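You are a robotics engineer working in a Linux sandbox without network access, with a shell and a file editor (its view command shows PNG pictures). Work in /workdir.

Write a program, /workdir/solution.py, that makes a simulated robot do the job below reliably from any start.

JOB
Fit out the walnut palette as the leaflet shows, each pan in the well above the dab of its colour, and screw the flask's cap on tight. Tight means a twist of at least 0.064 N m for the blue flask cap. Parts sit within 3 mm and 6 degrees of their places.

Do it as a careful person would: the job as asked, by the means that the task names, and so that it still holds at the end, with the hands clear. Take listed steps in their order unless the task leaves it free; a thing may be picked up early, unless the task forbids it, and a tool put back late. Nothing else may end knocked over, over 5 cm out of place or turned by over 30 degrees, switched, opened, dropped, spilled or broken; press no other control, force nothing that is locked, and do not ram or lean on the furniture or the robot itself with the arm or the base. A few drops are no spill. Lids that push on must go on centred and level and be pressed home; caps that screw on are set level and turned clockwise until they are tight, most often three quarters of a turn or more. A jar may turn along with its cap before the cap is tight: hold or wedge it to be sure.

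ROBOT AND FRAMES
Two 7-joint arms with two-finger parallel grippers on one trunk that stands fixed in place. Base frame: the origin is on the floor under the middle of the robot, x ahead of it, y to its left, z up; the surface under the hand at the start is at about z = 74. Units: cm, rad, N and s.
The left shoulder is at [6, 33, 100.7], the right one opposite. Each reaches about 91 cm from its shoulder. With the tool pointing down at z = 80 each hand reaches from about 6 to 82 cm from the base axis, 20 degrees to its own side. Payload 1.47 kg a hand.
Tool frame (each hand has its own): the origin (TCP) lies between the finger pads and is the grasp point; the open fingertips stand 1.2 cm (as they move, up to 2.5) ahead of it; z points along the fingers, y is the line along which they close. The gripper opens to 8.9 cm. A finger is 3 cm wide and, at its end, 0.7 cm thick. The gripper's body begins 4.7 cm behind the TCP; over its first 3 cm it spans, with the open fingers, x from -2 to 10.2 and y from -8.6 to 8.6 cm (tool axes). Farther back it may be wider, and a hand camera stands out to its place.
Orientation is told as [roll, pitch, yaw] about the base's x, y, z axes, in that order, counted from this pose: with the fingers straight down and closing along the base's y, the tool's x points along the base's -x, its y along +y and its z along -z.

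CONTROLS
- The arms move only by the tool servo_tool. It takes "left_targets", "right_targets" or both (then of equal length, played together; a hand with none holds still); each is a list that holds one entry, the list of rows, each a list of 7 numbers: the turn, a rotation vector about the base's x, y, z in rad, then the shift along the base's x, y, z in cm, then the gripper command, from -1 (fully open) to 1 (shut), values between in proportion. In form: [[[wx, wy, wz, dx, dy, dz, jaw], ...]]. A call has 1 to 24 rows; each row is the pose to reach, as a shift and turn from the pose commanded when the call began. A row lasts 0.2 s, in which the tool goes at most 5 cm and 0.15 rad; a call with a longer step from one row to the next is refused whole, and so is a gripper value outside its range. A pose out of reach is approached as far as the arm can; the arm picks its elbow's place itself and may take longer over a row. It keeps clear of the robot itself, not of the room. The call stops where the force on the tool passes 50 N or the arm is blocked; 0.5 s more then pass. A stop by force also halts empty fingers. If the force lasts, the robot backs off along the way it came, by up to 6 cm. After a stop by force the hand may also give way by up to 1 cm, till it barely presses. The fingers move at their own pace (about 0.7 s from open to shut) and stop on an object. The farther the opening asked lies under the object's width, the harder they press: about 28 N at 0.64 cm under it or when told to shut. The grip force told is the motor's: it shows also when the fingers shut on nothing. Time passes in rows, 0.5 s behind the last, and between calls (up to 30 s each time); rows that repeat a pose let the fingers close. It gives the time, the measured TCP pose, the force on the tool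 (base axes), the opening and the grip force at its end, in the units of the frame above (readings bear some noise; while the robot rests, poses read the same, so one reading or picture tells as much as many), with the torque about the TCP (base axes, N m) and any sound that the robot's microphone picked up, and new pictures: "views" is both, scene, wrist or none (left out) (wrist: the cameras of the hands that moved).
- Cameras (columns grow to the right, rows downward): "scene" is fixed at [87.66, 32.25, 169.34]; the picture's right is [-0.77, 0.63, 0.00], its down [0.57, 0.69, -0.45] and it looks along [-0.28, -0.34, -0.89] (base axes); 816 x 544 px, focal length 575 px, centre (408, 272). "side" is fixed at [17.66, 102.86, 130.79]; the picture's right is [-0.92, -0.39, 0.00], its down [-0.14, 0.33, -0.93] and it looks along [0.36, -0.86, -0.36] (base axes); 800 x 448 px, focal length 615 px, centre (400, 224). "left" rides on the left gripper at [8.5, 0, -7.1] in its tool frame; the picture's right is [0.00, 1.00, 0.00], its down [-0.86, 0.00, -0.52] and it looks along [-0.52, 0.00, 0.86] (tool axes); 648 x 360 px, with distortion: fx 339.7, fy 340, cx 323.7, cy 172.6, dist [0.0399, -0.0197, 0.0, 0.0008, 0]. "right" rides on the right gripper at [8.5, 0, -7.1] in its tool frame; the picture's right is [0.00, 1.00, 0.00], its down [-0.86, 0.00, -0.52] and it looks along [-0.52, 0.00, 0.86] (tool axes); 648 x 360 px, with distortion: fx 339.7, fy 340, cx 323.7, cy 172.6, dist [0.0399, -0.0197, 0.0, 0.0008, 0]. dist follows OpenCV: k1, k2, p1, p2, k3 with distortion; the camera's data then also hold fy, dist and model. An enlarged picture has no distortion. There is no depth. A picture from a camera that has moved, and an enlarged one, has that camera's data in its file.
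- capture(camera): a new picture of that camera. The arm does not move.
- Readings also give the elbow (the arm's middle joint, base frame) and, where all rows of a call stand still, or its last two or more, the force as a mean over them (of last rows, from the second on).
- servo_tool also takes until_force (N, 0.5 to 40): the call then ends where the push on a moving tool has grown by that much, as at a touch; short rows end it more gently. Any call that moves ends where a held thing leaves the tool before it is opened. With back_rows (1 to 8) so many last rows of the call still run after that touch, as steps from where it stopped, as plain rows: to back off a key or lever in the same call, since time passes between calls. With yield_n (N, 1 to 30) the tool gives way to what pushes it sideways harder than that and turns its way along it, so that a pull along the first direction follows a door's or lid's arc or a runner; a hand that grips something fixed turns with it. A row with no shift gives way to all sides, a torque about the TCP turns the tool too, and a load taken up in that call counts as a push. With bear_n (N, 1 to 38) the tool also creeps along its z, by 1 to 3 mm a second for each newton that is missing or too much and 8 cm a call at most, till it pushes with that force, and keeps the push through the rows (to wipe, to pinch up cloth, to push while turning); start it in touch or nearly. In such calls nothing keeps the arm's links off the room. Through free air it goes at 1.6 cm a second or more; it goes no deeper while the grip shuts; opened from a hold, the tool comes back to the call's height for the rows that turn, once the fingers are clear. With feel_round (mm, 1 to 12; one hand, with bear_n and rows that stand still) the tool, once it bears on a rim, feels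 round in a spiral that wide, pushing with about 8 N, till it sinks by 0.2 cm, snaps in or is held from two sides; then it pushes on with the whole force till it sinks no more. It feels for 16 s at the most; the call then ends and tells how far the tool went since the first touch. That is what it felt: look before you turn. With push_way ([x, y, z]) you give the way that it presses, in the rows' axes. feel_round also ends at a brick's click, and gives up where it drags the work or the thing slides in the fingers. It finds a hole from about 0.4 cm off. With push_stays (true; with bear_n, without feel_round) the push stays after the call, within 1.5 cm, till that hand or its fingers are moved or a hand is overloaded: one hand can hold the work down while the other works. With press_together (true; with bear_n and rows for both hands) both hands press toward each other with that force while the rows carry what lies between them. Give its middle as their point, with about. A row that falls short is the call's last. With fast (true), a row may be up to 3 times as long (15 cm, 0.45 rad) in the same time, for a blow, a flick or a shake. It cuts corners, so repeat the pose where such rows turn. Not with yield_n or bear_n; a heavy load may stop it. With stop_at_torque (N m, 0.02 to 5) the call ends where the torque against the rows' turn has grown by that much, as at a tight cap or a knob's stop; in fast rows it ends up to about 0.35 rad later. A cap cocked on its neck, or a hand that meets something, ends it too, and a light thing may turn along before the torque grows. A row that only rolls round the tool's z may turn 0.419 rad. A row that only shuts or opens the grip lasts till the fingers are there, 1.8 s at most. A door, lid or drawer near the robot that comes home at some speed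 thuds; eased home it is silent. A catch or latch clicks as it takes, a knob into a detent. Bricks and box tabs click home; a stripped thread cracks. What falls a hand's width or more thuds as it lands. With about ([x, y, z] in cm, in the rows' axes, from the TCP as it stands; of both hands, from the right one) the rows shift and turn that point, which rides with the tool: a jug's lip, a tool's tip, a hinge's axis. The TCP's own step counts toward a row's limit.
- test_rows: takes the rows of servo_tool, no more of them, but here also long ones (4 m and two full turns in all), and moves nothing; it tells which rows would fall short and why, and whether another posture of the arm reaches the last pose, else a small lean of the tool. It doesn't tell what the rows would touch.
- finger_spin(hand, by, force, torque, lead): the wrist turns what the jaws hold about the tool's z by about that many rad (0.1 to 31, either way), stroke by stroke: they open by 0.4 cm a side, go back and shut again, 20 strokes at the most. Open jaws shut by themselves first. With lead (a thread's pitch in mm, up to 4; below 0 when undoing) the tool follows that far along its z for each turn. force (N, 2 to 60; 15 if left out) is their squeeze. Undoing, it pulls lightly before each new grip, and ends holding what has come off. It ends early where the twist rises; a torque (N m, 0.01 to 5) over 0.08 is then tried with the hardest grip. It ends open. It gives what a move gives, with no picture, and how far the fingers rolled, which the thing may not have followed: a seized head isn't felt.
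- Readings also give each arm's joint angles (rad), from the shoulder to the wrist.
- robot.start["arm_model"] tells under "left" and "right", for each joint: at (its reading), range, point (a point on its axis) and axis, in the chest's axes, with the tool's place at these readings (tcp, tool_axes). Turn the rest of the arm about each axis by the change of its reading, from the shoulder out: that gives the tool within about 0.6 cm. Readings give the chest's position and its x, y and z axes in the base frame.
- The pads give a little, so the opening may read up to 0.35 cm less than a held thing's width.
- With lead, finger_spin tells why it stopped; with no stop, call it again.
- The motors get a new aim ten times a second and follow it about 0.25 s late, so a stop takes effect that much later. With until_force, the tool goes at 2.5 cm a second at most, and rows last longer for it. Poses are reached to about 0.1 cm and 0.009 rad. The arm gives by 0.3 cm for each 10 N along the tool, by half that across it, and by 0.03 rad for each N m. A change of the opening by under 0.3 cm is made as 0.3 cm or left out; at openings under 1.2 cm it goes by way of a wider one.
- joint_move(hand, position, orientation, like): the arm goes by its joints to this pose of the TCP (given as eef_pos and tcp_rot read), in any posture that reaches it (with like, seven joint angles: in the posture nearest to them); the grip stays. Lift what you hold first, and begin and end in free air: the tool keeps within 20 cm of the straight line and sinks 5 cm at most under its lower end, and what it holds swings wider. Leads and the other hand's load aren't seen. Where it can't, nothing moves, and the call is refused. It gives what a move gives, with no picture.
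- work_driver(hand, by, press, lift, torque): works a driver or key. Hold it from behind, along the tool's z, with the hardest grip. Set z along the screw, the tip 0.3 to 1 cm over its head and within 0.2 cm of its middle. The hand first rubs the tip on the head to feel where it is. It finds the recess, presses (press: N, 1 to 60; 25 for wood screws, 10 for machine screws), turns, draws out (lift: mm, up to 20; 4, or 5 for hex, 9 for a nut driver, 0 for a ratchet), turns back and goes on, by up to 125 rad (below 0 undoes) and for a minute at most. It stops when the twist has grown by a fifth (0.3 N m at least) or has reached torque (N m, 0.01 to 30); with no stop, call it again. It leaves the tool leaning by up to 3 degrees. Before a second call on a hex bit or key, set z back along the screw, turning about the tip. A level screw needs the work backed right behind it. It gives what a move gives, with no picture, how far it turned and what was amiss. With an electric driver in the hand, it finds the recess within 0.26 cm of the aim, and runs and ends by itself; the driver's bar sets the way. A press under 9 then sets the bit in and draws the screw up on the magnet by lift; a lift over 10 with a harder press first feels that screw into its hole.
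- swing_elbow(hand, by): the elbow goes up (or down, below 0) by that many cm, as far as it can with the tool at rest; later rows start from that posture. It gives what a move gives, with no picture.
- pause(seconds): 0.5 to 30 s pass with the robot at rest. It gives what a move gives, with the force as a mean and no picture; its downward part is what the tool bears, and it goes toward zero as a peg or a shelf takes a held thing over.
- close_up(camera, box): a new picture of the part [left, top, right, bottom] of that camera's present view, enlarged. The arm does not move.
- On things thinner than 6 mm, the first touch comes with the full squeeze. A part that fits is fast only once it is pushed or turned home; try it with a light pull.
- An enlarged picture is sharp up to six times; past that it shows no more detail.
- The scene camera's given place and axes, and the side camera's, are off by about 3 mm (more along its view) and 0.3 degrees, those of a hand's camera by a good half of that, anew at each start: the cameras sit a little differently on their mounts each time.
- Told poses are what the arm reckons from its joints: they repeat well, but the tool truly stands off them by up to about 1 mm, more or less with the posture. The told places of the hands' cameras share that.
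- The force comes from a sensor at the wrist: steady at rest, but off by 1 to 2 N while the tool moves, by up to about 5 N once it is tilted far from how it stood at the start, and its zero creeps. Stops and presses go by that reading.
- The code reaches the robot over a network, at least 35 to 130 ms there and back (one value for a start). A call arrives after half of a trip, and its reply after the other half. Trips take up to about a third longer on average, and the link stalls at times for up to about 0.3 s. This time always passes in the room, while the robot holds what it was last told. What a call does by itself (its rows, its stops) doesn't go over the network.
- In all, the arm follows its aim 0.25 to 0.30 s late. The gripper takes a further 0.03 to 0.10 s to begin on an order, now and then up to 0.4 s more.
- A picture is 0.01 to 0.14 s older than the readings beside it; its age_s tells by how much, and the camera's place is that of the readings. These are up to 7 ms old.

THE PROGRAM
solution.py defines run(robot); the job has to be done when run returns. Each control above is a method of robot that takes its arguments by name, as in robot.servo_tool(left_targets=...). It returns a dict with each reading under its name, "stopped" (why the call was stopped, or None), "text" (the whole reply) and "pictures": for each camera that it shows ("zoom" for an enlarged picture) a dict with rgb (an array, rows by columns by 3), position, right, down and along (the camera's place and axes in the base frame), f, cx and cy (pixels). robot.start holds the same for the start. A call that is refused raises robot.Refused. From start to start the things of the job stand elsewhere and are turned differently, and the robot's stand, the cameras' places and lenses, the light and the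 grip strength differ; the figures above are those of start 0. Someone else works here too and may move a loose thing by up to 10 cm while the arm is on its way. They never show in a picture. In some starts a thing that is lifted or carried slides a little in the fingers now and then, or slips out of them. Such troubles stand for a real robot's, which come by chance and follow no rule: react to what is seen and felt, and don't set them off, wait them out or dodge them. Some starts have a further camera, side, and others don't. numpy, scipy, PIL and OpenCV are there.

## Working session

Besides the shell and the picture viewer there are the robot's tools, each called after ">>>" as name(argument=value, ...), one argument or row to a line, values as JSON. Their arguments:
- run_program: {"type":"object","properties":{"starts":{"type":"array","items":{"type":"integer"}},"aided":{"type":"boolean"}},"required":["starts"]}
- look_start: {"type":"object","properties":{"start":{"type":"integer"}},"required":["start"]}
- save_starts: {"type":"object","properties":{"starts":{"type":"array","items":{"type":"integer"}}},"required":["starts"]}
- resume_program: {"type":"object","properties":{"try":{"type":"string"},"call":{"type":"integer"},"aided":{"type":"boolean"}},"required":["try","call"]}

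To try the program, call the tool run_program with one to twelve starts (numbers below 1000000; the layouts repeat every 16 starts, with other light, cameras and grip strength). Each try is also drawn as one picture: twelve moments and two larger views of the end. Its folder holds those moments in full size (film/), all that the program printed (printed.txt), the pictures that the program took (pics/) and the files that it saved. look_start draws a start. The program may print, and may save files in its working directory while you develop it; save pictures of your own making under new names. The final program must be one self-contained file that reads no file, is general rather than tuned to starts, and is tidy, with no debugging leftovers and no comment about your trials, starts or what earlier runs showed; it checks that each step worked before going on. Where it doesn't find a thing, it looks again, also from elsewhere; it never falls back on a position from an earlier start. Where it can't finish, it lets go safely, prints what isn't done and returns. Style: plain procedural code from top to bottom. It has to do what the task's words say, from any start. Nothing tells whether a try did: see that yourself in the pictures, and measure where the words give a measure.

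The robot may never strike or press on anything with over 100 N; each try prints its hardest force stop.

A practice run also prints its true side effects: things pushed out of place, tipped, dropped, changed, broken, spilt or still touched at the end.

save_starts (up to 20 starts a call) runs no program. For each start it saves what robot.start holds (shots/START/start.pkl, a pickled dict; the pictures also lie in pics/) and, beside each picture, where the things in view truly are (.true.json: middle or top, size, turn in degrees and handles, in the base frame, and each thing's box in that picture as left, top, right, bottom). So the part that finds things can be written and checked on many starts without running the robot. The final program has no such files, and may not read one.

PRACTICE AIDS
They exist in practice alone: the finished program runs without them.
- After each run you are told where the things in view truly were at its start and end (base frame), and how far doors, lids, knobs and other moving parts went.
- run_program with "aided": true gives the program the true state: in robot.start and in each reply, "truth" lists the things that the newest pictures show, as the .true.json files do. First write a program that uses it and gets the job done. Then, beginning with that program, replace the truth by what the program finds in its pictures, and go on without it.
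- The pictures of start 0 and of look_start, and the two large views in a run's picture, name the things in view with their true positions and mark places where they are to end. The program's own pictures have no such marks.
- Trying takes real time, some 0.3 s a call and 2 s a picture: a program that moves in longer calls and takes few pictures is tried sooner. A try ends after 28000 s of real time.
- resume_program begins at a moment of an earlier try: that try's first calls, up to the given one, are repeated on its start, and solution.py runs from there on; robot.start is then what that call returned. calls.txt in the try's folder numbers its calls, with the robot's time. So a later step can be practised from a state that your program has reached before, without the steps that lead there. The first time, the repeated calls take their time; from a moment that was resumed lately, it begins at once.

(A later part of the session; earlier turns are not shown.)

```bash
cd /workdir && cat dev/p2_find.py dev/p2_grope.py
```

```text
# ---------------------------------------------------------------- finding things

ON_TABLE = (1.0, 1.0, 0.03, 0.002, 0.002, 0.3)
CELL = 0.5
CELLS = np.dstack(np.meshgrid(np.arange(15, 105, CELL), np.arange(-80, 80, CELL), TABLE_Z, indexing='ij')).reshape(180, 320, 3)


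def colour_at(picture, points):
    return np.median(sample(picture['rgb'], project(picture, points)), axis=0)


def colour_misfit(picture, seen, beside, ground, name):
    """How far a colour seen is from the named one, allowing for glare and overexposure, next to a grey of known shade."""
    light = (beside / picture['white']).mean()
    glare = np.array([0, 0.02, 0.05, 0.1, 0.16, 0.25, 0.4, 0.6, 0.9])[:, None, None]
    gain = np.linspace(-0.3, 0.3, 13)[:, None]
    expected = light * picture['white'] * np.exp(gain) * ((np.power(COLOURS[name], 2.2) + glare) / (ground ** 2.2 + glare)) ** (1 / 2.2)
    misfit = np.linalg.norm(np.minimum(expected, 250) - np.minimum(seen, 250), axis=2) * ground / light
    return (misfit + 0.25 * np.abs(gain.T)).min()


def judge(picture, kind, where):
    """For every part of this kind: how well it explains what the picture shows at this pose."""
    shape = painted(picture, bodies_of(kind, where))
    distance = cv2.distanceTransform((~shape).astype(np.uint8), cv2.DIST_L2, 3) / pixels_per_cm(picture, where)
    around = (distance > 0.7) & (distance < 1.1) & picture['open']
    table = around & picture['table']
    beside = np.median(picture['rgb'][table if table.any() else picture['table']], axis=0)
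    patch = np.array([(x, y, SIZES[kind][2]) for x in (-0.4, 0, 0.4) for y in (-0.7, -0.3, 0, 0.3, 0.7)])
    if kind == 'brush':
        patch = np.array([(x, 0, 0.6) for x in np.arange(-5.5, 1.5, 0.5)])
    seen = colour_at(picture, apply(where, patch))
    merit = support(picture, kind, where, picture['fingers'])[0] - 0.4 * max(0.0, 0.8 - table.sum() / max(around.sum(), 1))
    if kind == 'pan':
        paint = cv2.dilate(painted(picture, bodies_of(kind, where)[1:]).astype(np.uint8), np.ones((3, 3), np.uint8)) > 0
        wall = picture['rgb'][shape & ~paint] / picture['white']
        if len(wall) > 8:
            merit -= max(0.0, np.median(np.ptp(wall, axis=1) / (wall.max(axis=1) + 1)) - 0.35)
    misfits = {name: colour_misfit(picture, seen, beside, 0.45, name) for name in KINDS if KINDS[name] == kind}
    merits = {name: merit - (0.3 if kind in ('cup', 'dish') else 2) * min(misfit, 0.25) for name, misfit in misfits.items()}
    return merits, pixels_per_cm(picture, where) ** 2 * (0.15 if np.sort(seen)[1] > 240 else 1.0)


def patches(mask, size):
    """Areas and middles of the parts of a mask that are wider than this many pixels."""
    disc = cv2.getStructuringElement(cv2.MORPH_ELLIPSE, (size, size))
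    count, labels, _, middles = cv2.connectedComponentsWithStats(cv2.erode(mask.astype(np.uint8), disc), connectivity=4)
    areas = np.bincount(cv2.dilate(labels.astype(np.float32), disc).astype(int).ravel(), minlength=count)
    return list(zip(areas[1:], middles[1:]))


def sightings(picture, kinds):
    """Merits, kinds and poses that may explain the patches which break the table's grey."""
    mask = ~picture['table'] & picture['open']
    spots = patches(mask, 5)
    for width in (1.3, 2.4):
        spots += [(area, middle) for area, middle in patches(mask, int(width * 340 / (picture['eye'][2] - TABLE_Z)) | 1)
                  if all(np.linalg.norm(middle - other) > 5 or area < 0.6 * size for size, other in spots)]
    found = []
    for (area, middle), kind in itertools.product(spots, kinds):
        x, y, _ = on_plane(picture, [middle], TABLE_Z + SIZES[kind][2] / 2)[0]
        guess = level(x, y, TABLE_Z, 0)
        expected = cv2.dilate(painted(picture, bodies_of(kind, guess)).astype(np.uint8), np.ones((5, 5), np.uint8)).sum()
        if not 0.55 * expected < area < 2.6 * expected or pixels_per_cm(picture, guess) < 4.5:
            continue
        yaws = np.arange(0, PERIODS[kind] or 0.01, 0.45 / SIZES[kind][:2].max())
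        score, where = search_level(picture, kind, guess, yaws, 1.2, 0.2, picture['fingers'])
        if score > 0.35:
            where = fit([(picture, picture['fingers'])], kind, where, ON_TABLE)
            merit = max(judge(picture, kind, where)[0].values())
            if merit > 0.35 and support(picture, kind, where, picture['fingers'])[1] > 0.8:
                found.append((merit, kind, where))
    return found


def review(thing, picture):
    """Adds what a picture tells about a thing, and returns False if the table is bare in its place."""
    kind, fingers = thing['kind'], picture['fingers']
    if support(picture, kind, thing['pose'], fingers)[1] < 0.8 or pixels_per_cm(picture, thing['pose']) < 4.5:
        return True
    where = search_level(picture, kind, thing['pose'], (0,), 0.6, 0.15, fingers)[1]
    where = fit([(picture, fingers)], kind, where, ON_TABLE)
    edges = support(picture, kind, where, fingers)[0]
    if edges < 0.3 and picture['table'][painted(picture, bodies_of(kind, thing['pose']))].mean() > 0.7:
        return False
    merits, weight = judge(picture, kind, where)
    share = weight / (weight + thing['weight'])
    thing['merits'] = {name: share * merit + (1 - share) * thing['merits'].get(name, 0) for name, merit in merits.items()}
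    thing['weight'] = min(thing['weight'] + weight, 400)
    if edges > 0.5 and share > 0.25:
        thing['pose'] = where
    return True


def absorb(job, pictures):
    """Brings the chart of the table and the list of loose things up to date."""
    kinds = sorted({KINDS[name] for name in KINDS if name not in job['placed']})
    found = []
    for picture in pictures:
        find_table(picture)
        pixels = project(picture, CELLS).reshape(-1, 2)
        inside = np.flatnonzero(in_frame(picture, pixels))
        columns, rows = pixels[inside].round().astype(int).T
        job['seen'].flat[inside] += picture['open'][rows, columns]
        job['bare'].flat[inside] += picture['table'][rows, columns]
        found += sightings(picture, kinds) if picture['table'].any() else []
    if 'palette' in job:
        found = [sighting for sighting in found if np.any(np.abs((np.linalg.inv(job['palette']) @ sighting[2])[:2, 3]) > SIZES['palette'][:2] / 2)]
    for _, kind, where in sorted(found, key=lambda sighting: -sighting[0]):
        twins = [thing for thing in job['things'] if thing['kind'] == kind and apart(thing['pose'], where) < 2]
        if not any(apart(thing['pose'], where) < 0.7 and yaw_gap(kind, thing['pose'], where) < 0.2 for thing in twins):
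            job['things'].append({'kind': kind, 'pose': where, 'merits': {}, 'weight': 0.0})
    job['things'] = [thing for thing in job['things']
                     if all(review(thing, picture) for picture in pictures if picture['table'].any()) and thing['merits']]


def yaw_gap(kind, first, second):
    period = PERIODS[kind]
    return abs(wrap((yaw_of(first) - yaw_of(second)) * 2 * np.pi / period)) * period / (2 * np.pi) if period else 0.0


def loose_parts(job):
    """Which of the things seen is which of the parts that are still to be placed."""
    things = []
    for thing in sorted(job['things'], key=lambda thing: -max(thing['merits'].values())):
        if all(apart(thing['pose'], other['pose']) > 1.7 for other in things):
            things.append(thing)
    names = [name for name in KINDS if name not in job['placed'] and name != job['held']]
    gains = np.array([[max(0.0, thing['merits'].get(name, 0) - 0.45) for thing in things] for name in names])
    gains = gains.reshape(len(names), len(things))
    return {names[i]: things[j] for i, j in zip(*linear_sum_assignment(-gains)) if gains[i, j] > 0}


def placed_bodies(job, palette, leave=None):
    return [body for name, where in job['placed'].items() if name != leave for body in bodies_of(KINDS[name], palette @ where)]


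def track_palette(job, picture, guess, cover, radius=0.8):
    """Notes the palette's pose if the picture shows it close to the guess."""
    guess = level(*guess[:2, 3], TABLE_Z, yaw_of(guess))
    cover = cover + placed_bodies(job, guess)
    found = search_level(picture, 'palette', guess, np.arange(-4, 5) * 0.015 * radius, radius, 0.1 * radius + 0.04, cover)[1]
    fits = [fit([(picture, cover)], 'palette', start, (1.0, 1.0, 0.1, 0.003, 0.003, 0.1)) for start in (guess, found)]
    (edges, share), where = max(((support(picture, 'palette', where, cover), where) for where in fits), key=lambda entry: entry[0])
    job['quality'] = (edges, share)  # DBG
    if edges > 0.5 and share > 0.06:
        job['palette'] = where
        return True
    return False


def find_palette(job, pictures, cover=()):
    """Tries the walnut-coloured patches of the palette's size, the likeliest first."""
    tries = []
    for picture in pictures:
        tone = np.log(picture['soft'] / picture['white'] + 10)
        wood = ((tone[..., 0] - tone[..., 1] > 0.15) & picture['open']).astype(np.uint8)
        for area, middle in patches(cv2.morphologyEx(wood, cv2.MORPH_CLOSE, np.ones((11, 11), np.uint8)), 15):
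            guess = level(*on_plane(picture, [middle], TABLE_Z + PALETTE_HEIGHT)[0, :2], TABLE_Z, 0)
            fill = area / painted(picture, bodies_of('palette', guess)[:1]).sum(initial=1)
            if 0.4 < fill < 1.5 and in_frame(picture, middle) and pixels_per_cm(picture, guess) > 5:
                tries.append((abs(fill - 1) + 0.02 * np.linalg.norm(guess[:2, 3] - (55, 0)), picture, guess))
    for _, picture, guess in sorted(tries, key=lambda entry: entry[0])[:8]:
        hidden = picture['fingers'] + list(cover)
        score, where = search_level(picture, 'palette', guess, np.arange(0, 2 * np.pi, 0.05), 6.0, 0.5, hidden)
        if score > 0.2 and support(picture, 'palette', where, hidden)[1] > 0.4 and track_palette(job, picture, where, hidden):
            return True
    return False


def read_dabs(job, pictures):
    """The well that belongs to each colour. Where the dabs are hard to make out, the leaflet's plan tips the scale."""
    colours = WARM + COOL
    misfits, weights = -0.04 * np.eye(10), np.ones(10)
    for picture in pictures:
        if support(picture, 'palette', job['palette'], picture['fingers'])[1] < 0.4:
            continue
        where = fit([(picture, picture['fingers'])], 'palette', job['palette'], ON_TABLE, reach=0.4)
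        for well, (x, y) in enumerate(WELLS):
            dab, paper = [apply(where, [(x + dx, y - DAB_BELOW_WELL + dy, PALETTE_HEIGHT) for dx in steps for dy in (-0.1, 0, 0.1)])
                          for steps in ((-0.3, 0, 0.3), (-1.15, 1.15))]
            if in_sight(picture, paper, picture['fingers']).all():
                seen, beside = colour_at(picture, dab), colour_at(picture, paper)
                weight = 0.1 if beside.min() > 240 else 1.0
                misfits[well] += weight * np.array([colour_misfit(picture, seen, beside, 0.85, name) for name in colours])
                misfits[well, well] -= 0.04 * weight
                weights[well] += weight
    return {colours[colour]: WELLS[well] for well, colour in zip(*linear_sum_assignment(misfits / weights[:, None]))}


# ---------------------------------------------------------------- finding parts that have fallen

def middle_of(kind, where):
    return apply(where, (0, 0, SIZES[kind][2] / 2))


def turned(kind, where, vector):
    """A part's pose after a turn about its middle."""
    return pose(middle_of(kind, where), vector) @ shifted(where, -middle_of(kind, where))


def known_bodies(job, leave):
    loose = [bodies_of(KINDS[name], thing['pose']) for name, thing in loose_parts(job).items() if name != leave]
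    return placed_bodies(job, job['palette'], leave) + sum(loose, [])


def relief_of(job, leave):
    """A map of the heights of the table, the palette with its pockets, and all known parts but one."""
    relief = np.full((1600, 1100), TABLE_Z, np.float32)
    pockets = [bodies_of(KINDS[name], job['palette'] @ seat_of(job, name))[0] for name in job['seats']]
    for bodies, pick in ((bodies_of('palette', job['palette'])[:1], np.max), (pockets, np.min), (known_bodies(job, leave), np.max)):
        for body in bodies:
            cv2.fillConvexPoly(relief, cv2.convexHull(((body[:, :2] + (0, 80)) * 10).round().astype(np.int32)), float(pick(body[:, 2])))
    return cv2.erode(relief, np.ones((3, 3), np.uint8))


def mark_oddities(job, name, picture):
    """Marks what in a picture is neither table nor wood nor a known part, and mutes all other edges."""
    palette = bodies_of('palette', job['palette'])
    known = known_bodies(job, name) + palette[-2:]
    expected, board = [cv2.dilate(painted(picture, bodies).astype(np.uint8), np.ones((5, 5), np.uint8)) > 0 for bodies in (known, palette[:1])]
    tone = np.log(picture['soft'] / picture['white'] + 10)
    red, blue = tone[..., 0] - tone[..., 1], tone[..., 1] - tone[..., 2]
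    wood = board & (red > 0.13) & (red < 0.75) & (blue > 0.25 * red) & (blue < 1.3 * red)
    picture['odd'] = (np.select([picture['table'], expected, wood], [-1.0, 0.3, -0.5], 1.0) * picture['open']).astype(np.float32)
    loudness = np.where(cv2.dilate(picture['odd'], np.ones((5, 5), np.uint8)) > 0, 1.0, 0.4) * picture['open']
    for body in known + palette[:2]:
        cv2.polylines(loudness, [(project(picture, rim(picture, body)).clip(-2e3, 2e3) * 8).astype(np.int32)], True, 0.3, 3, shift=3)
    loudness[[0, -1]] = loudness[:, [0, -1]] = 0
    picture['novel'] = picture['field'] * loudness[..., None].astype(np.float32)


def ways_to_lie(kind):
    """For each face that a part may lie on: its poses at all turns, with its middle at the origin."""
    faces = [((0, 0, 0), PERIODS[kind]), ((np.pi, 0, 0), PERIODS[kind]), ((np.pi / 2, 0, 0), 2 * np.pi), ((0, np.pi / 2, 0), 2 * np.pi)]
    if kind == 'brush':
        faces = [((0, slope, 0), 2 * np.pi) for slope in (0, 0.16, -0.16)]
    for vector, period in faces[:4 if PERIODS[kind] else 3]:
        yield [level(0, 0, 0, yaw) @ pose(vector=vector) @ pose((0, 0, -SIZES[kind][2] / 2))
               for yaw in np.arange(0, period or 0.1, max(0.6 / SIZES[kind].max(), 0.08))]


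def match(pictures, kind, guesses, shifts, blur):
    """The pose that does best in all the pictures, among the guesses moved by each of the shifts."""
    fields = [cv2.GaussianBlur(picture['novel'], (0, 0), blur * pixels_per_cm(picture, guesses[0])) for picture in pictures]
    best = (-np.inf, guesses[0])
    for guess in guesses:
        scores = np.zeros(len(shifts))
        for picture, field in zip(pictures, fields):
            points, ways = outline(picture, kind, guess, SIZES[kind].max() / 10)
            values = sample(field, project(picture, points + shifts[:, None]))
            scores += values.reshape(len(shifts), -1) @ doubled(normals_at(picture, points, ways)).ravel() / len(points) ** 0.5
        if scores.max() > best[0]:
            best = (scores.max(), shifted(guess, shifts[scores.argmax()]))
    return best[1]


def refit(pictures, kind, where, play):
    """Fits a pose to all the pictures; it may tilt by about the play (rad)."""
    spins = (play + 0.2 * np.abs(where[2, :3])) * (kind != 'brush', 1, PERIODS[kind] > 0) + 0.002
    return fit([(picture, picture['fingers']) for picture in pictures], kind, where, np.r_[0.5, 0.5, 0.5, spins])


def settle(pictures, kind, where):
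    """Tilts, turns and shifts a rough pose until it fits all the pictures."""
    step = 0.12 + SIZES[kind].max() / 30
    shifts = np.array(list(itertools.product(range(-2, 3), repeat=3))) * step
    for angle in np.array([1.0, 0.6, 0.35]) * (0.22 if kind in ('brush', 'dish') else 0.35):
        guesses = [turned(kind, where, np.multiply(way, angle)) for way in itertools.product((-1, 0, 1), repeat=3)]
        where = match(pictures, kind, guesses, shifts * (0.5 + angle), 0.4 * step)
    if kind == 'brush':
        where = turned(kind, where, where[:3, 0] * np.arctan2(-where[2, 1], where[2, 2]))
    return refit(pictures, kind, where, 0.15)


def face_up(kind, where):
    """The normal, in the part's own axes, of the face that is on top once it has tipped onto a level surface, and how surely so."""
    up = where[2, :3]
    if kind == 'brush':
        return np.array([0.0, 0.0, 1.0]), 1.0
    faces = np.eye(3) if PERIODS[kind] else np.array([np.r_[up[:2] / (np.linalg.norm(up[:2]) + 1e-9), 0], (0, 0, 1)])
    pulls = np.abs(faces @ (up / SIZES[kind]))
    return faces[pulls.argmax()] * np.sign(faces[pulls.argmax()] @ up), 1 - np.sort(pulls)[-2] / pulls.max()


def flattened(kind, where):
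    return turned(kind, where, Rotation.align_vectors([(0, 0, 1)], [where[:3, :3] @ face_up(kind, where)[0]])[0].as_rotvec())


def colour_mark(picture, name, where):
    """A bonus where the colour in the picture suits a part at this pose, a penalty where it does not."""
    kind, beside = KINDS[name], np.median(picture['rgb'][picture['table']], axis=0)
    if kind == 'brush':
        seen = colour_at(picture, apply(where, [(x, 0, 0.6) for x in np.arange(-5.5, 1.5, 0.5)]))
        return 0.1 - 2 * min(colour_misfit(picture, seen, beside, 0.45, name), 0.2)
    if kind != 'pan':
        return 0.0
    facing = where[:3, 2] @ (picture['eye'] - where[:3, 3]) / np.linalg.norm(picture['eye'] - where[:3, 3])
    seen = colour_at(picture, apply(where, box(0.8, 1.6, *[SIZES['pan'][2] * (facing > 0)] * 2)))
    paint, white = [colour_misfit(picture, seen, beside, 0.45, colour) for colour in (name, 'flask')]
    return facing * np.clip(white - paint, -0.15, 0.15) - abs(facing) * min(paint, white, 0.3)


def credit(pictures, name, where):
    """How well a part at this pose explains the pictures and rests on what is there; about 1 for a good match."""
    kind, marks, shares = KINDS[name], [], []
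    for picture in pictures:
        points, ways = outline(picture, kind, where, 0.2)
        hull = rim(picture, np.vstack(bodies_of(kind, where)))
        detail = 1.0 if kind == 'pan' else 0.2 * len(points) / np.linalg.norm(hull - np.roll(hull, 1, axis=0), axis=1).sum()
        seen = in_sight(picture, points, picture['fingers'])
        if seen.mean() > 0.25:
            pixels, normals, scale = project(picture, points[seen]), normals_at(picture, points[seen], ways[seen]), pixels_per_cm(picture, where)
            edges = ((sample(picture['field'], pixels) + sample(picture['novel'], pixels)) * doubled(normals)).sum(axis=1).mean() / 2
            misses = np.minimum(np.abs(edge_offsets(picture, pixels, normals, 2.0)[0]) / scale, 0.2)
            marks.append(0.5 + (edges - 0.45) * np.sqrt(detail) - 5 * np.mean(misses ** 2) + colour_mark(picture, name, where))
            shares.append(seen.mean())
    gap = over_relief(pictures[0]['relief'], cloud(kind, where)).min()
    flat = np.allclose(flattened(kind, where), where, atol=0.03)
    return np.dot(marks, shares) / max(sum(shares), 1.0) - 0.5 * max(0.0, abs(gap) - 0.25) + 0.05 * flat + 0.02 * abs(where[2, 2])


def odd_spots(job, name, pictures, near):
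    """Points within 22 cm of a place where the middle of a fallen part might be, the likeliest first."""
    size = SIZES[KINDS[name]]
    step = 0.12 + size.max() / 30
    line, relief = np.arange(-22, 22, step), relief_of(job, name)
    spots = np.stack(np.meshgrid(line + near[0], line + near[1], TABLE_Z + np.arange(0.55, 8, step)), axis=-1)
    odd, views = 0.0, 0.0
    for picture in pictures:
        picture['relief'] = relief
        mark_oddities(job, name, picture)
        pixels = project(picture, spots)
        inside = in_frame(picture, pixels)
        odd = odd + inside * sample(cv2.GaussianBlur(picture['odd'], (0, 0), 2 * size.min()), pixels)
        views = views + inside * sample(picture['open'].astype(np.float32), pixels)
    odd, heights = odd / np.maximum(views, 2), over_relief(relief, spots)
    keep = (odd > 0.05) & (heights > 0.3 * size.min()) & (heights < size.max() / 2 + 1.5)
    return spots[keep][np.argsort(-odd[keep] / (1 + (np.linalg.norm(spots[keep][:, :2] - near[:2], axis=1) / 10) ** 2))]


def find_fallen(job, name, pictures, near):
    """The credit and the pose of a part that lies anyhow near a place."""
    kind, spots, found = KINDS[name], odd_spots(job, name, pictures, near), []

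    def consider(rough):
        tilted = settle(pictures, kind, rough)
        for where in (tilted, refit(pictures, kind, flattened(kind, tilted), 0), refit(pictures, kind, flattened(kind, rough), 0)):
            found.append((credit(pictures, name, where), where))
        found.sort(key=lambda entry: -entry[0])

    consider(job['palette'] @ seat_of(job, name))
    for _ in range(10):
        if len(spots) and found[0][0] < 0.85:
            close = np.linalg.norm(spots[:, :2] - spots[0, :2], axis=1) < 1.5 + SIZES[kind].max() / 3
            for guesses in ways_to_lie(kind):
                consider(match(pictures, kind, [shifted(guess, spots[0]) for guess in guesses], spots[close][:1500] - spots[0],
                               0.05 + SIZES[kind].max() / 75))
            spots = spots[~close]
    consider(turned(kind, found[0][1], np.pi * found[0][1][:3, 2 if kind == 'brush' else 1]))
    job['all'] = [(0, c, w) for c, w in found]  # DBG
    score, where = found[0]
    return score, turned(kind, where, np.pi * where[:3, 0]) if kind == 'sponge' and where[2, 2] < 0 else where
```

```bash
cd /workdir && cat dev/p3_arm.py dev/p4_plan.py dev/p4_rescue.py
```

```text
# ---------------------------------------------------------------- the arms

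HANDS = {'left': 1, 'right': -1}
OPEN = 8.9
DOWN = np.diag([-1.0, 1.0, -1.0, 1.0])


def arm_of(start, hand):
    model, chest = start['arm_model'][hand], pose(start['chest position'])
    chest[:3, :3] = np.array(start['chest axes']).T
    tool = pose(model['tcp'])
    tool[:3, :3] = np.array(model['tool_axes']).T
    return {'at': np.array(model['at']), 'range': np.array(model['range']), 'points': apply(chest, model['point']),
            'axes': np.array(model['axis']) @ chest[:3, :3].T, 'tool': chest @ tool}


def forward(arm, joints):
    """The tool's pose at these joint angles, and how it changes with each of them."""
    chain, axes, points = np.eye(4), [], []
    for axis, point, angle in zip(arm['axes'], arm['points'], joints - arm['at']):
        axes.append(chain[:3, :3] @ axis)
        points.append(apply(chain, point))
        link = pose(vector=axis * angle)
        link[:3, 3] = point - link[:3, :3] @ point
        chain = chain @ link
    tool = chain @ arm['tool']
    return tool, np.hstack([np.cross(axes, tool[:3, 3] - points), 30 * np.array(axes)]).T


def azimuth(arm, tool):
    return np.arctan2(*(tool[1::-1, 3] - arm['points'][0, 1::-1]))


def posture(arm, tool):
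    """Joint angles that reach this pose with the elbow on top, or None."""
    joints, free = np.array([0, 0.3, 0, 1.7, 0, 1.3, 0]), [0, 1, 3, 4, 5, 6]
    joints[0] = (azimuth(arm, tool) - azimuth(arm, forward(arm, joints)[0])) * np.sign(arm['axes'][0, 2])
    reached, slopes = forward(arm, joints)
    joints[6] = np.arctan2(tool[:3, 0] @ reached[:3, 1], tool[:3, 0] @ reached[:3, 0]) * np.sign(slopes[3:, 6] @ reached[:3, 2])
    for _ in range(14):
        reached, slopes = forward(arm, joints)
        error = np.r_[tool[:3, 3] - reached[:3, 3], 30 * turn_vector(tool[:3, :3] @ reached[:3, :3].T)]
        if np.linalg.norm(error) < 0.05:
            joints[6] = wrap(joints[6])
            return joints if np.all((joints > arm['range'][:, 0] + 0.05) & (joints < arm['range'][:, 1] - 0.05)) else None
        change = np.linalg.solve(slopes[:, free].T @ slopes[:, free] + np.eye(6), slopes[:, free].T @ error)
        joints[free] += change / max(1, np.abs(change).max() / 0.4)
    return None


def camera_pose(shot):
    matrix = pose(shot['position'])
    matrix[:3, :3] = np.array([shot['right'], shot['down'], shot['along']]).T
    return matrix


def note_readings(job, reply):
    for hand, arm in job['arms'].items():
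        arm['now'] = pose(reply[hand + '_eef_pos'], Rotation.from_euler('xyz', reply[hand + '_tcp_rot']).as_rotvec()) @ DOWN
        arm['width'], arm['squeeze'] = reply[hand + '_width'], reply[hand + '_finger_force']
        arm['joints'] = np.array(reply[hand + '_joint angles'])  # DBG
    job['t'] = reply['t']  # DBG
    return reply


def look(job, hand, part=None):
    """A picture from a hand's camera, enlarged to a part [left, top, right, bottom] of its view if one is given."""
    arm, robot = job['arms'][hand], job['robot']
    shot = robot.close_up(camera=hand, box=part)['pictures']['zoom'] if part else robot.capture(camera=hand)['pictures'][hand]
    arm['now'] = camera_pose(shot) @ np.linalg.inv(arm['mount'])
    picture = prepare(shot, arm['now'], arm['width'])
    picture['eye'] -= arm['now'][:3, :3] @ arm['offset']
    return picture


def look_closely(job, hand, picture, points):
    height, width = picture['rgb'].shape[:2]
    pixels = np.clip(project(picture, points), 0, (width, height))
    half = np.clip(0.58 * (np.ptp(pixels, axis=0) / (width, height)).max(), 0.15, 0.5) * np.array([width, height])
    middle = np.clip((pixels.min(axis=0) + pixels.max(axis=0)) / 2, half, (width, height) - half)
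    return look(job, hand, [int(edge) for edge in np.r_[middle - half, middle + half]])


def lean_and_wrist(arm, tool):
    """The tool's lean as a level rotation vector, and how far its camera is turned from pointing away from the shoulder."""
    lean = np.cross((0, 0, -1), tool[:3, 2])
    lean /= np.sinc(np.arccos(np.clip(-tool[2, 2], -1, 1)) / np.pi)
    camera = turn(-lean) @ tool[:3, 0]
    return lean, wrap(np.arctan2(camera[1], camera[0]) - azimuth(arm, tool))


def between(arm, start, goal, step):
    """Poses along the straight line to the goal, turning the way that the wrist's range allows."""
    (lean, wrist), (last_lean, last_wrist) = lean_and_wrist(arm, start), lean_and_wrist(arm, goal)
    yaw, last_yaw = azimuth(arm, start) + wrist + np.pi, azimuth(arm, goal) + last_wrist + np.pi
    angle = abs(last_yaw - yaw) + np.linalg.norm(last_lean - lean)
    count = int(max(np.linalg.norm(goal[:3, 3] - start[:3, 3]) / step, angle / 0.12)) + 1
    return [pose(start[:3, 3] + share * (goal[:3, 3] - start[:3, 3]), lean + share * (last_lean - lean))
            @ level(0, 0, 0, yaw + share * (last_yaw - yaw)) @ DOWN for share in np.arange(1, count + 1) / count]


def send(job, hand, poses, **options):
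    arm = job['arms'][hand]
    rows = [[*turn_vector(where[:3, :3] @ arm['now'][:3, :3].T), *(where[:3, 3] - arm['now'][:3, 3]), arm['jaw']] for where in poses]
    return note_readings(job, job['robot'].servo_tool(**{hand + '_targets': [np.array(rows).tolist()]}, **options))


def glide(job, hand, goal, step=3.5, **options):
    """Moves the tool straight to the goal. Returns False if something stopped it."""
    arm = job['arms'][hand]
    for _ in range(6):
        path = between(arm, arm['now'], goal, step)
        reply = send(job, hand, path[:24], **options)
        if reply['stopped']:
            say(job, 'stop', hand, reply['stopped'], arm['now'][:3, 3], goal[:3, 3], arm['joints']) if not options else None  # DBG
            return False
        if len(path) <= 24:
            return True
    return False


def rise(job, hand, height):
    return glide(job, hand, shifted(job['arms'][hand]['now'], (0, 0, height)), 2.0)


def set_opening(job, hand, width):
    arm = job['arms'][hand]
    arm['jaw'] = float(np.clip(1 - 2 * width / OPEN, -1, 1))
    send(job, hand, [arm['now']])
    return arm['width']


def staging(arm, tool):
    """An upright pose in free air, above the tool's pose or nearer to the shoulder."""
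    shoulder, heading = arm['points'][0, :2], azimuth(arm, tool)
    radius = np.clip(np.linalg.norm(tool[:2, 3] - shoulder), 28, 60)
    x, y = shoulder + radius * np.array([np.cos(heading), np.sin(heading)])
    wrist = np.clip(lean_and_wrist(arm, tool)[1], -2.75, 2.75)
    return level(x, y, max(tool[2, 3], TABLE_Z + 22), heading + wrist + np.pi) @ DOWN


def swing(job, hand, goal):
    """Takes an empty hand through free air to a high pose, by its joints."""
    arm = job['arms'][hand]
    if arm['now'][2, 3] < TABLE_Z + 20:
        if arm['now'][2, 3] < TABLE_Z + 9.5:
            rise(job, hand, TABLE_Z + 10 - arm['now'][2, 3])
        glide(job, hand, staging(arm, arm['now']))
    joints = posture(arm, goal)
    try:
        orientation = Rotation.from_matrix((goal @ DOWN)[:3, :3]).as_euler('xyz')
        reply = job['robot'].joint_move(hand=hand, position=goal[:3, 3].tolist(), orientation=orientation.tolist(),
                                        **({} if joints is None else {'like': joints.tolist()}))
    except job['robot'].Refused as refusal:
        say(job, 'refused', hand, goal[:3, 3], refusal)  # DBG
        return glide(job, hand, goal)
    return not note_readings(job, reply)['stopped']


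def park(job, hand):
    goal = level(33, 43 * HANDS[hand], TABLE_Z + 31, 1.2 * HANDS[hand]) @ DOWN
    if np.linalg.norm(job['arms'][hand]['now'][:3, 3] - goal[:3, 3]) > 2:
        swing(job, hand, goal)


def travel(job, hand, goal):
    """Parks the other hand and takes this empty one to the goal from above."""
    arm = job['arms'][hand]
    park(job, 'left' if hand == 'right' else 'right')
    above = staging(arm, goal)
    near = apart(arm['now'], goal) < 4 and len(between(arm, arm['now'], goal, 3.5)) < 5
    if not near and not swing(job, hand, above):
        return False
    return (not near and np.allclose(above, goal, atol=0.01)) or glide(job, hand, goal)


# ---------------------------------------------------------------- planning

HOVER = 7.0
LEANS = (0.0, 0.2, -0.2, 0.42, 0.6, 0.75)


def cloud(kind, where):
    """Points that fill a thing."""
    length, width, height = SIZES[kind]
    lines = [np.linspace(-size / 2, size / 2, int(size / 0.45) + 2) for size in (length, width)]
    points = np.array(list(itertools.product(*lines, (height,) if kind == 'palette' else (0, height / 2, height))))
    if not PERIODS[kind]:
        points[:, :2] /= np.maximum(1, np.linalg.norm(points[:, :2], axis=1, keepdims=True) / (length / 2))
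    return apply(where, points)


def footprint(kind, where, margin):
    local = apply(np.linalg.inv(where), CELLS)
    return np.all(np.abs(local - (0, 0, SIZES[kind][2] / 2)) < SIZES[kind] / 2 + margin, axis=2)


def obstacles(job, leave=None, with_palette=True):
    """Points of all that a hand must keep clear of. Beyond the bare table, leaflets and walls are taken to rise steeply."""
    things = [(KINDS[name], thing['pose']) for name, thing in loose_parts(job).items()]
    known = np.any([footprint(kind, where, 1.3) for kind, where in things + [('palette', job['palette'])]], axis=0)
    bare = grey_opening((job['bare'] > 0.35 * job['seen']) | known, 5)
    edge = grey_opening(grey_closing((bare * CELLS[..., 0]).max(axis=0), 23), 15)
    beyond = CELLS[..., 0] - grey_erosion(edge, 7) - 0.8
    clutter = cv2.erode(((job['bare'] == 0) & (job['seen'] > 0) & ~known).astype(np.uint8), np.ones((2, 2), np.uint8)) > 0
    heights = np.where(beyond > 0, np.minimum(1.75 * beyond, 26), 2.6 * (clutter & (CELLS[..., 0] > 24)))
    points = [(CELLS + heights[..., None] * (0, 0, 1))[heights > 0]]
    points += [cloud(KINDS[name], thing['pose']) for name, thing in loose_parts(job).items() if name != leave]
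    points += [cloud(KINDS[name], job['palette'] @ where) for name, where in job['placed'].items() if name != leave]
    return np.vstack(points + [cloud('palette', job['palette'])] * with_palette)


def hand_boxes(width, opening):
    """Lowest and highest corners of boxes round one half of a hand whose fingers move between two openings."""
    tip = fingertip(width)
    return np.array([((-1.58, width / 2, -4.7), (1.58, opening / 2 + 0.7, tip)),
                     ((-1.7, width / 2, -4.7), (1.7, opening / 2 + 1.0, tip - 1.6)),
                     ((-1.9, 0, -4.7), (1.9, max(opening / 2 + 1.6, 5.0), tip - 4.6)),
                     ((-2.2, 0, -12), (2.2, 6.5 + opening / 4, -4.7)), ((0, 0, -12), (10.4, 3.0, -4.7)), ((-5, 0, -35), (5, 5, -7.7))])


def headroom(tool, width, opening):
    """How high the hand's lowest corner is over the table."""
    boxes = hand_boxes(width, opening)
    boxes[:, 0, 1] = -boxes[:, 1, 1]
    return tool[2, 3] + (boxes * tool[2, :3]).min(axis=1).sum(axis=1).min() - TABLE_Z


def clearance(points, tool, width, opening, load=None):
    """The least gap between the points and a hand, with the points of its load."""
    near = points[np.abs(points[:, :2] - tool[:2, 3]).max(axis=1) < 17]
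    local = apply(np.linalg.inv(tool), near)
    folded = np.column_stack([local[:, 0], np.abs(local[:, 1]), local[:, 2]])
    gaps = [np.maximum(low - folded, folded - high).max(axis=1).min(initial=9) for low, high in hand_boxes(width, opening)]
    if load is not None:
        gaps.append(np.maximum(load.min(axis=0) - local, local - load.max(axis=0)).max(axis=1).min(initial=9))
    return min(gaps)


def crowding(gap):
    return np.inf if gap < -0.1 else 1.5 * max(0.0, 0.35 - gap) + 0.7 * max(0.0, 0.8 - gap)


def strain(arm, tool, points, width, opening):
    """How awkward it is to work at this pose and above it; infinite where it can't be done."""
    shoulder, wrist = arm['points'][0, :2], tool[:2, 3] - 28 * tool[:2, 2]
    # Under a leaning hand the elbow swings out the way of the wrist.
    elbow, walls = (shoulder + wrist) / 2 - 13 * tool[:2, 2], points[points[:, 2] > TABLE_Z + 25, :2]
    if (abs(lean_and_wrist(arm, tool)[1]) > 2.75 or np.linalg.norm(wrist - shoulder) > 76
            or np.linalg.norm(walls - elbow, axis=1).min(initial=99) < 17):
        return np.inf
    poses = [tool, shifted(tool, (0, 0, HOVER))]
    cost = crowding(min(clearance(points, where, width, opening) for where in poses))
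    for where in poses:
        joints = posture(arm, where) if cost < np.inf else None
        if joints is None or abs(joints[6]) > 2.75 or joints[3] < 0.78:
            return np.inf
        cost += 0.5 * max(0.0, abs(joints[6]) - 2.2) + max(0.0, 1.15 - joints[3])
    return cost


def grips(kind, lean, final):
    """Ways to hold a part with this lean: the tool's pose in the part's frame, the width held and a cost."""
    quarters = {'pan': (0, 2) if final else (0, 1, 2, 3), 'dish': (1, 3), 'brush': (0, 2),
                'cup': np.arange(8) / 2, 'cap': np.arange(8) / 2}.get(kind, (0, 1, 2, 3))
    for quarter in quarters:
        width = 1.12 if kind == 'brush' else SIZES[kind][1 - int(quarter) % 2]
        height = (GRIP_HEIGHTS[kind] if final or kind == 'flask' else min(GRIP_HEIGHTS[kind], 0.3)) + 1.45 * abs(np.sin(lean))
        for shift in (0, 0.4, -0.4) if kind == 'pan' else (0,):
            tool = (level(-1.5 * (kind == 'brush'), 0, 0, quarter * np.pi / 2) @ pose((shift - lean, 0, height), (0, lean, 0))
                    @ DOWN @ pose((0, 0, -fingertip(width))))
            yield {'tool': tool, 'width': width, 'opening': width + 1.5, 'cost': 4 * abs(lean) + 0.5 * abs(shift) + 0.15 * width}


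def variants(kind, where):
    """The poses in which a part looks the same."""
    return [where @ level(0, 0, 0, yaw) for yaw in np.arange(0, 2 * np.pi - 0.01, PERIODS[kind] or np.pi / 4)]


def picks(job, kind, source, lean, final, points):
    for (hand, arm), grip in itertools.product(job['arms'].items(), grips(kind, lean, final)):
        for roll in (0, 0.2, -0.2) if kind == 'brush' and not lean else (0,):
            rolled = pose((0, 0, 0.6 + 0.9 * abs(roll)), (roll, 0, 0)) @ pose((0, 0, -0.6))
            cost = strain(arm, source @ rolled @ grip['tool'], points, grip['width'], grip['opening'])
            if cost < np.inf:
                yield dict(grip, hand=hand, take=rolled @ grip['tool'], cost=grip['cost'] + cost + 5 * abs(roll))


def best_move(job, name, source, goals, final, points, goal_points, limit=np.inf):
    """The cheapest way for one hand to take a part from the source to one of the goals, or None."""
    kind, best = KINDS[name], None
    for lean in LEANS:
        if 4 * abs(lean) >= limit or (final and abs(lean) > (0 if kind == 'cap' else 0.3)):
            break
        for pick in sorted(picks(job, kind, source, lean, final, points), key=lambda pick: pick['cost']):
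            arm = job['arms'][pick['hand']]
            for goal in goals:
                if pick['cost'] < limit:
                    cost = pick['cost'] + strain(arm, goal @ pick['tool'], goal_points, pick['width'], pick['width'] + 0.7)
                    cost += 0.05 * abs(lean_and_wrist(arm, goal @ pick['tool'])[1] - lean_and_wrist(arm, source @ pick['take'])[1])
                    if cost < limit:
                        best, limit = dict(pick, goal=goal, cost=cost, final=final), cost
    return best


def free_spots(kind, points, start, end):
    """Places on the table with room for a part and a hand, those on the way first."""
    spots = [np.array([x, y]) for x in range(32, 64, 3) for y in range(-36, 37, 3)]
    rooms = [np.linalg.norm(points[:, :2] - spot, axis=1).min() - SIZES[kind].max() / 2 for spot in spots]
    costs = [np.linalg.norm(spot - start[:2, 3]) + np.linalg.norm(spot - end[:2, 3]) + 0.6 * np.linalg.norm(spot - (38, 0))
             + 8 * max(0.0, 4.5 - room) for spot, room in zip(spots, rooms)]
    return [spots[i] for i in np.argsort(costs) if rooms[i] > 1.5]


def plan(job, name, source):
    """The next move for a part: into its place if one hand can do that well, else to a spot from where one can."""
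    kind, seat = KINDS[name], job['palette'] @ seat_of(job, name)
    points, seat_points = obstacles(job, name), obstacles(job, name, with_palette=False)
    direct = best_move(job, name, source, variants(kind, seat), True, points, seat_points)
    limit = direct['cost'] - 1.2 if direct else np.inf
    if limit < 1.0:
        return direct
    for x, y in free_spots(kind, points, source, seat)[:12:2]:
        onward = []
        for yaw in np.arange(0, PERIODS[kind] or 0.1, np.pi / 4):
            move = best_move(job, name, level(x, y, TABLE_Z, yaw), variants(kind, seat), True, points, seat_points, limit)
            onward += [(move['cost'], level(x, y, TABLE_Z, yaw))] if move else []
        least = min((cost for cost, _ in onward), default=0)
        goals = [goal for cost, spot in onward if cost < least + 0.4 for goal in variants(kind, spot)]
        relay = goals and best_move(job, name, source, goals, False, points, points, limit - least + 0.6)
        if relay:
            return relay
    return direct


def seat_of(job, name):
    """Where a part is to end, in the palette's frame."""
    if name == 'cap':
        return seat_of(job, 'flask') @ pose((0, 0, 5.3))
    return level(*job['seats'][name], PALETTE_HEIGHT - DEPTHS[KINDS[name]], 0)


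# ---------------------------------------------------------------- planning for parts that have fallen

def closing_axes(kind, source):
    """The lines along which the fingers may close on a part: direction, width, and the share of its body that they can bear on."""
    length, width, height = SIZES[kind]
    if kind == 'brush':
        axes = [((0, 1, 0), 1.12, (1, 0.3, 0.3))]
    elif PERIODS[kind]:
        axes = [((1, 0, 0), length, 1), ((0, 1, 0), width, 1), ((0, 0, 1), height, (0.5, 0.3, 1) if kind == 'flask' else 1)]
    else:
        angles = np.arctan2(source[2, 1], source[2, 0]) + np.arange(4) * np.pi / 4
        axes = [((np.cos(angle), np.sin(angle), 0), width, (0.3, 0.3, 1)) for angle in angles] + [((0, 0, 1), height, 1)]
    return [(sign * source[:3, :3] @ axis, size, share) for axis, size, share in axes for sign in (1, -1) if abs(source[2, :3] @ axis) < 0.7]


def downward(across):
    """The steepest way down that is square to the line along which the fingers close."""
    way = np.array([0, 0, -1]) + across[2] * across
    return way / np.linalg.norm(way)


def rescue_grips(kind, source, points):
    """The better ways to grip a part that lies anyhow, for each line of closing and each lean."""
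    body, own = max(SHAPES[kind], key=lambda body: np.ptp(body, axis=0).prod()), cloud(kind, source)
    middle, half = (body.max(axis=0) + body.min(axis=0)) / 2, np.ptp(body, axis=0) / 2
    near = points[np.linalg.norm(points[:, :2] - source[:2, 3], axis=1) < 16]
    for across, width, share in closing_axes(kind, source):
        flesh = apply(source, middle + half * share * np.array(list(itertools.product(np.linspace(-0.85, 0.85, 6), repeat=3))))
        centre = apply(source, middle)
        base, tip, options = pose(centre + across * (across @ (middle_of(kind, source) - centre))), fingertip(width), []
        base[:3, :3] = np.column_stack([np.cross(across, downward(across)), across, downward(across)])
        foot = apply(np.linalg.inv(base), own)[:, 2].max()
        for lean, height, shift in itertools.product((0, 0.25, -0.25, 0.5, -0.5, 0.75, 1.0), (0.05, 0.25, 0.55, 0.9, 1.4, 2.0, 2.7),
                                                     (0, 0.5, -0.5, 1.0, -1.0, 1.6, -1.6, 2.4, -2.4)):
            tool = base @ pose((shift + lean, 0, foot - height - 1.45 * abs(np.sin(lean))), (0, lean, 0)) @ pose((0, 0, -tip))
            x, _, z = apply(np.linalg.inv(tool), flesh).T
            bite = np.mean((np.abs(x) < 1.5) & (z < tip - 0.05))
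            if bite > 0.1 and headroom(tool, width, width + 1.0) > 0.0 and clearance(own, tool, width + 1.0, width + 1.0) > 0.3:
                options.append((lean, tool, bite))
        most, ranked = max((bite for _, _, bite in options), default=0), {}
        for (lean, tool, bite), opening in itertools.product(options, np.minimum(width + np.array([1.5, 0.8]), OPEN)):
            if bite > (0.25 if share == 1 else 0.55) * most:
                cost = 2 * (1 - bite / most) + abs(lean) + 3 * abs(across[2]) + 0.5 * (width + 1.5 - opening)
                cost += 2 * max(0.0, 0.2 - headroom(tool, width, opening))
                grip = {'take': np.linalg.inv(source) @ tool, 'width': width, 'opening': opening, 'cost': cost}
                ranked.setdefault(lean, []).append((cost + crowding(clearance(near, tool, width, opening)), grip))
        for entries in ranked.values():
            yield from [grip for cost, grip in sorted(entries, key=lambda entry: entry[0])[:4] if cost < np.inf]


def landings(kind, held, width):
    """Costs and poses, over the origin, in which to set a held part down so that it ends as nearly upright as it can."""
    options = []
    for lean in np.arange(-0.55, 1.11, 0.05):
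        tool = DOWN @ pose(vector=(0, lean, 0))
        where, (face, sure) = tool @ held, face_up(kind, tool @ held)
        lowest = np.vstack(bodies_of(kind, where))[:, 2].min()
        fall = max(0.0, 0.1 + lowest - TABLE_Z - headroom(tool, width, width + 0.7))
        turns = 1 - (abs(face[2]) if kind == 'sponge' else face[2])
        if sure > 0.3 and fall < 0.9:
            cost = 8 * turns + 3 * np.arccos(min(where[2, :3] @ face, 1)) + 2 * fall + abs(lean) + 0.3 * np.abs(face) @ SIZES[kind]
            options.append((cost, shifted(where, (*-middle_of(kind, where)[:2], TABLE_Z + fall - lowest))))
    return sorted(options, key=lambda option: option[0])[:9:2]


def best_landing(arm, options, held, width, points, spots, limit=np.inf):
    """The cost and the pose of the landing that suits this arm best, if one costs less than the limit."""
    best = (limit, None)
    for (cost, where), (rank, spot), yaw in itertools.product(options, enumerate(spots), np.arange(8) * np.pi / 4):
        if cost + 0.2 * rank < best[0] - 0.1:
            goal = level(*spot, 0, yaw) @ where
            total = cost + 0.2 * rank + strain(arm, goal @ np.linalg.inv(held), points, width, width + 0.7)
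            best = (total, goal) if total < best[0] else best
    return best


def rescue(job, name, source):
    """The move that takes a part which lies anyhow to a free spot, turning it up on the way; or None."""
    kind, points = KINDS[name], obstacles(job, name)
    spots, tries, best, limit = free_spots(kind, points, source, source)[:9:3], [], None, np.inf
    for grip in rescue_grips(kind, source, points):
        options = landings(kind, np.linalg.inv(grip['take']), grip['width'])
        tries += [(grip['cost'] + options[0][0], grip, options)] if options else []
    for (least, grip, options), (hand, arm) in itertools.product(sorted(tries, key=lambda entry: entry[0]), job['arms'].items()):
        cost = grip['cost'] + (strain(arm, source @ grip['take'], points, grip['width'], grip['opening']) if least < limit else np.inf)
        if cost < np.inf:
            onward, goal = best_landing(arm, options, np.linalg.inv(grip['take']), grip['width'], points, spots, limit - cost)
            if goal is not None:
                best, limit = dict(grip, tool=grip['take'], hand=hand, goal=goal, final=False, cost=cost + onward), cost + onward
    return best
```

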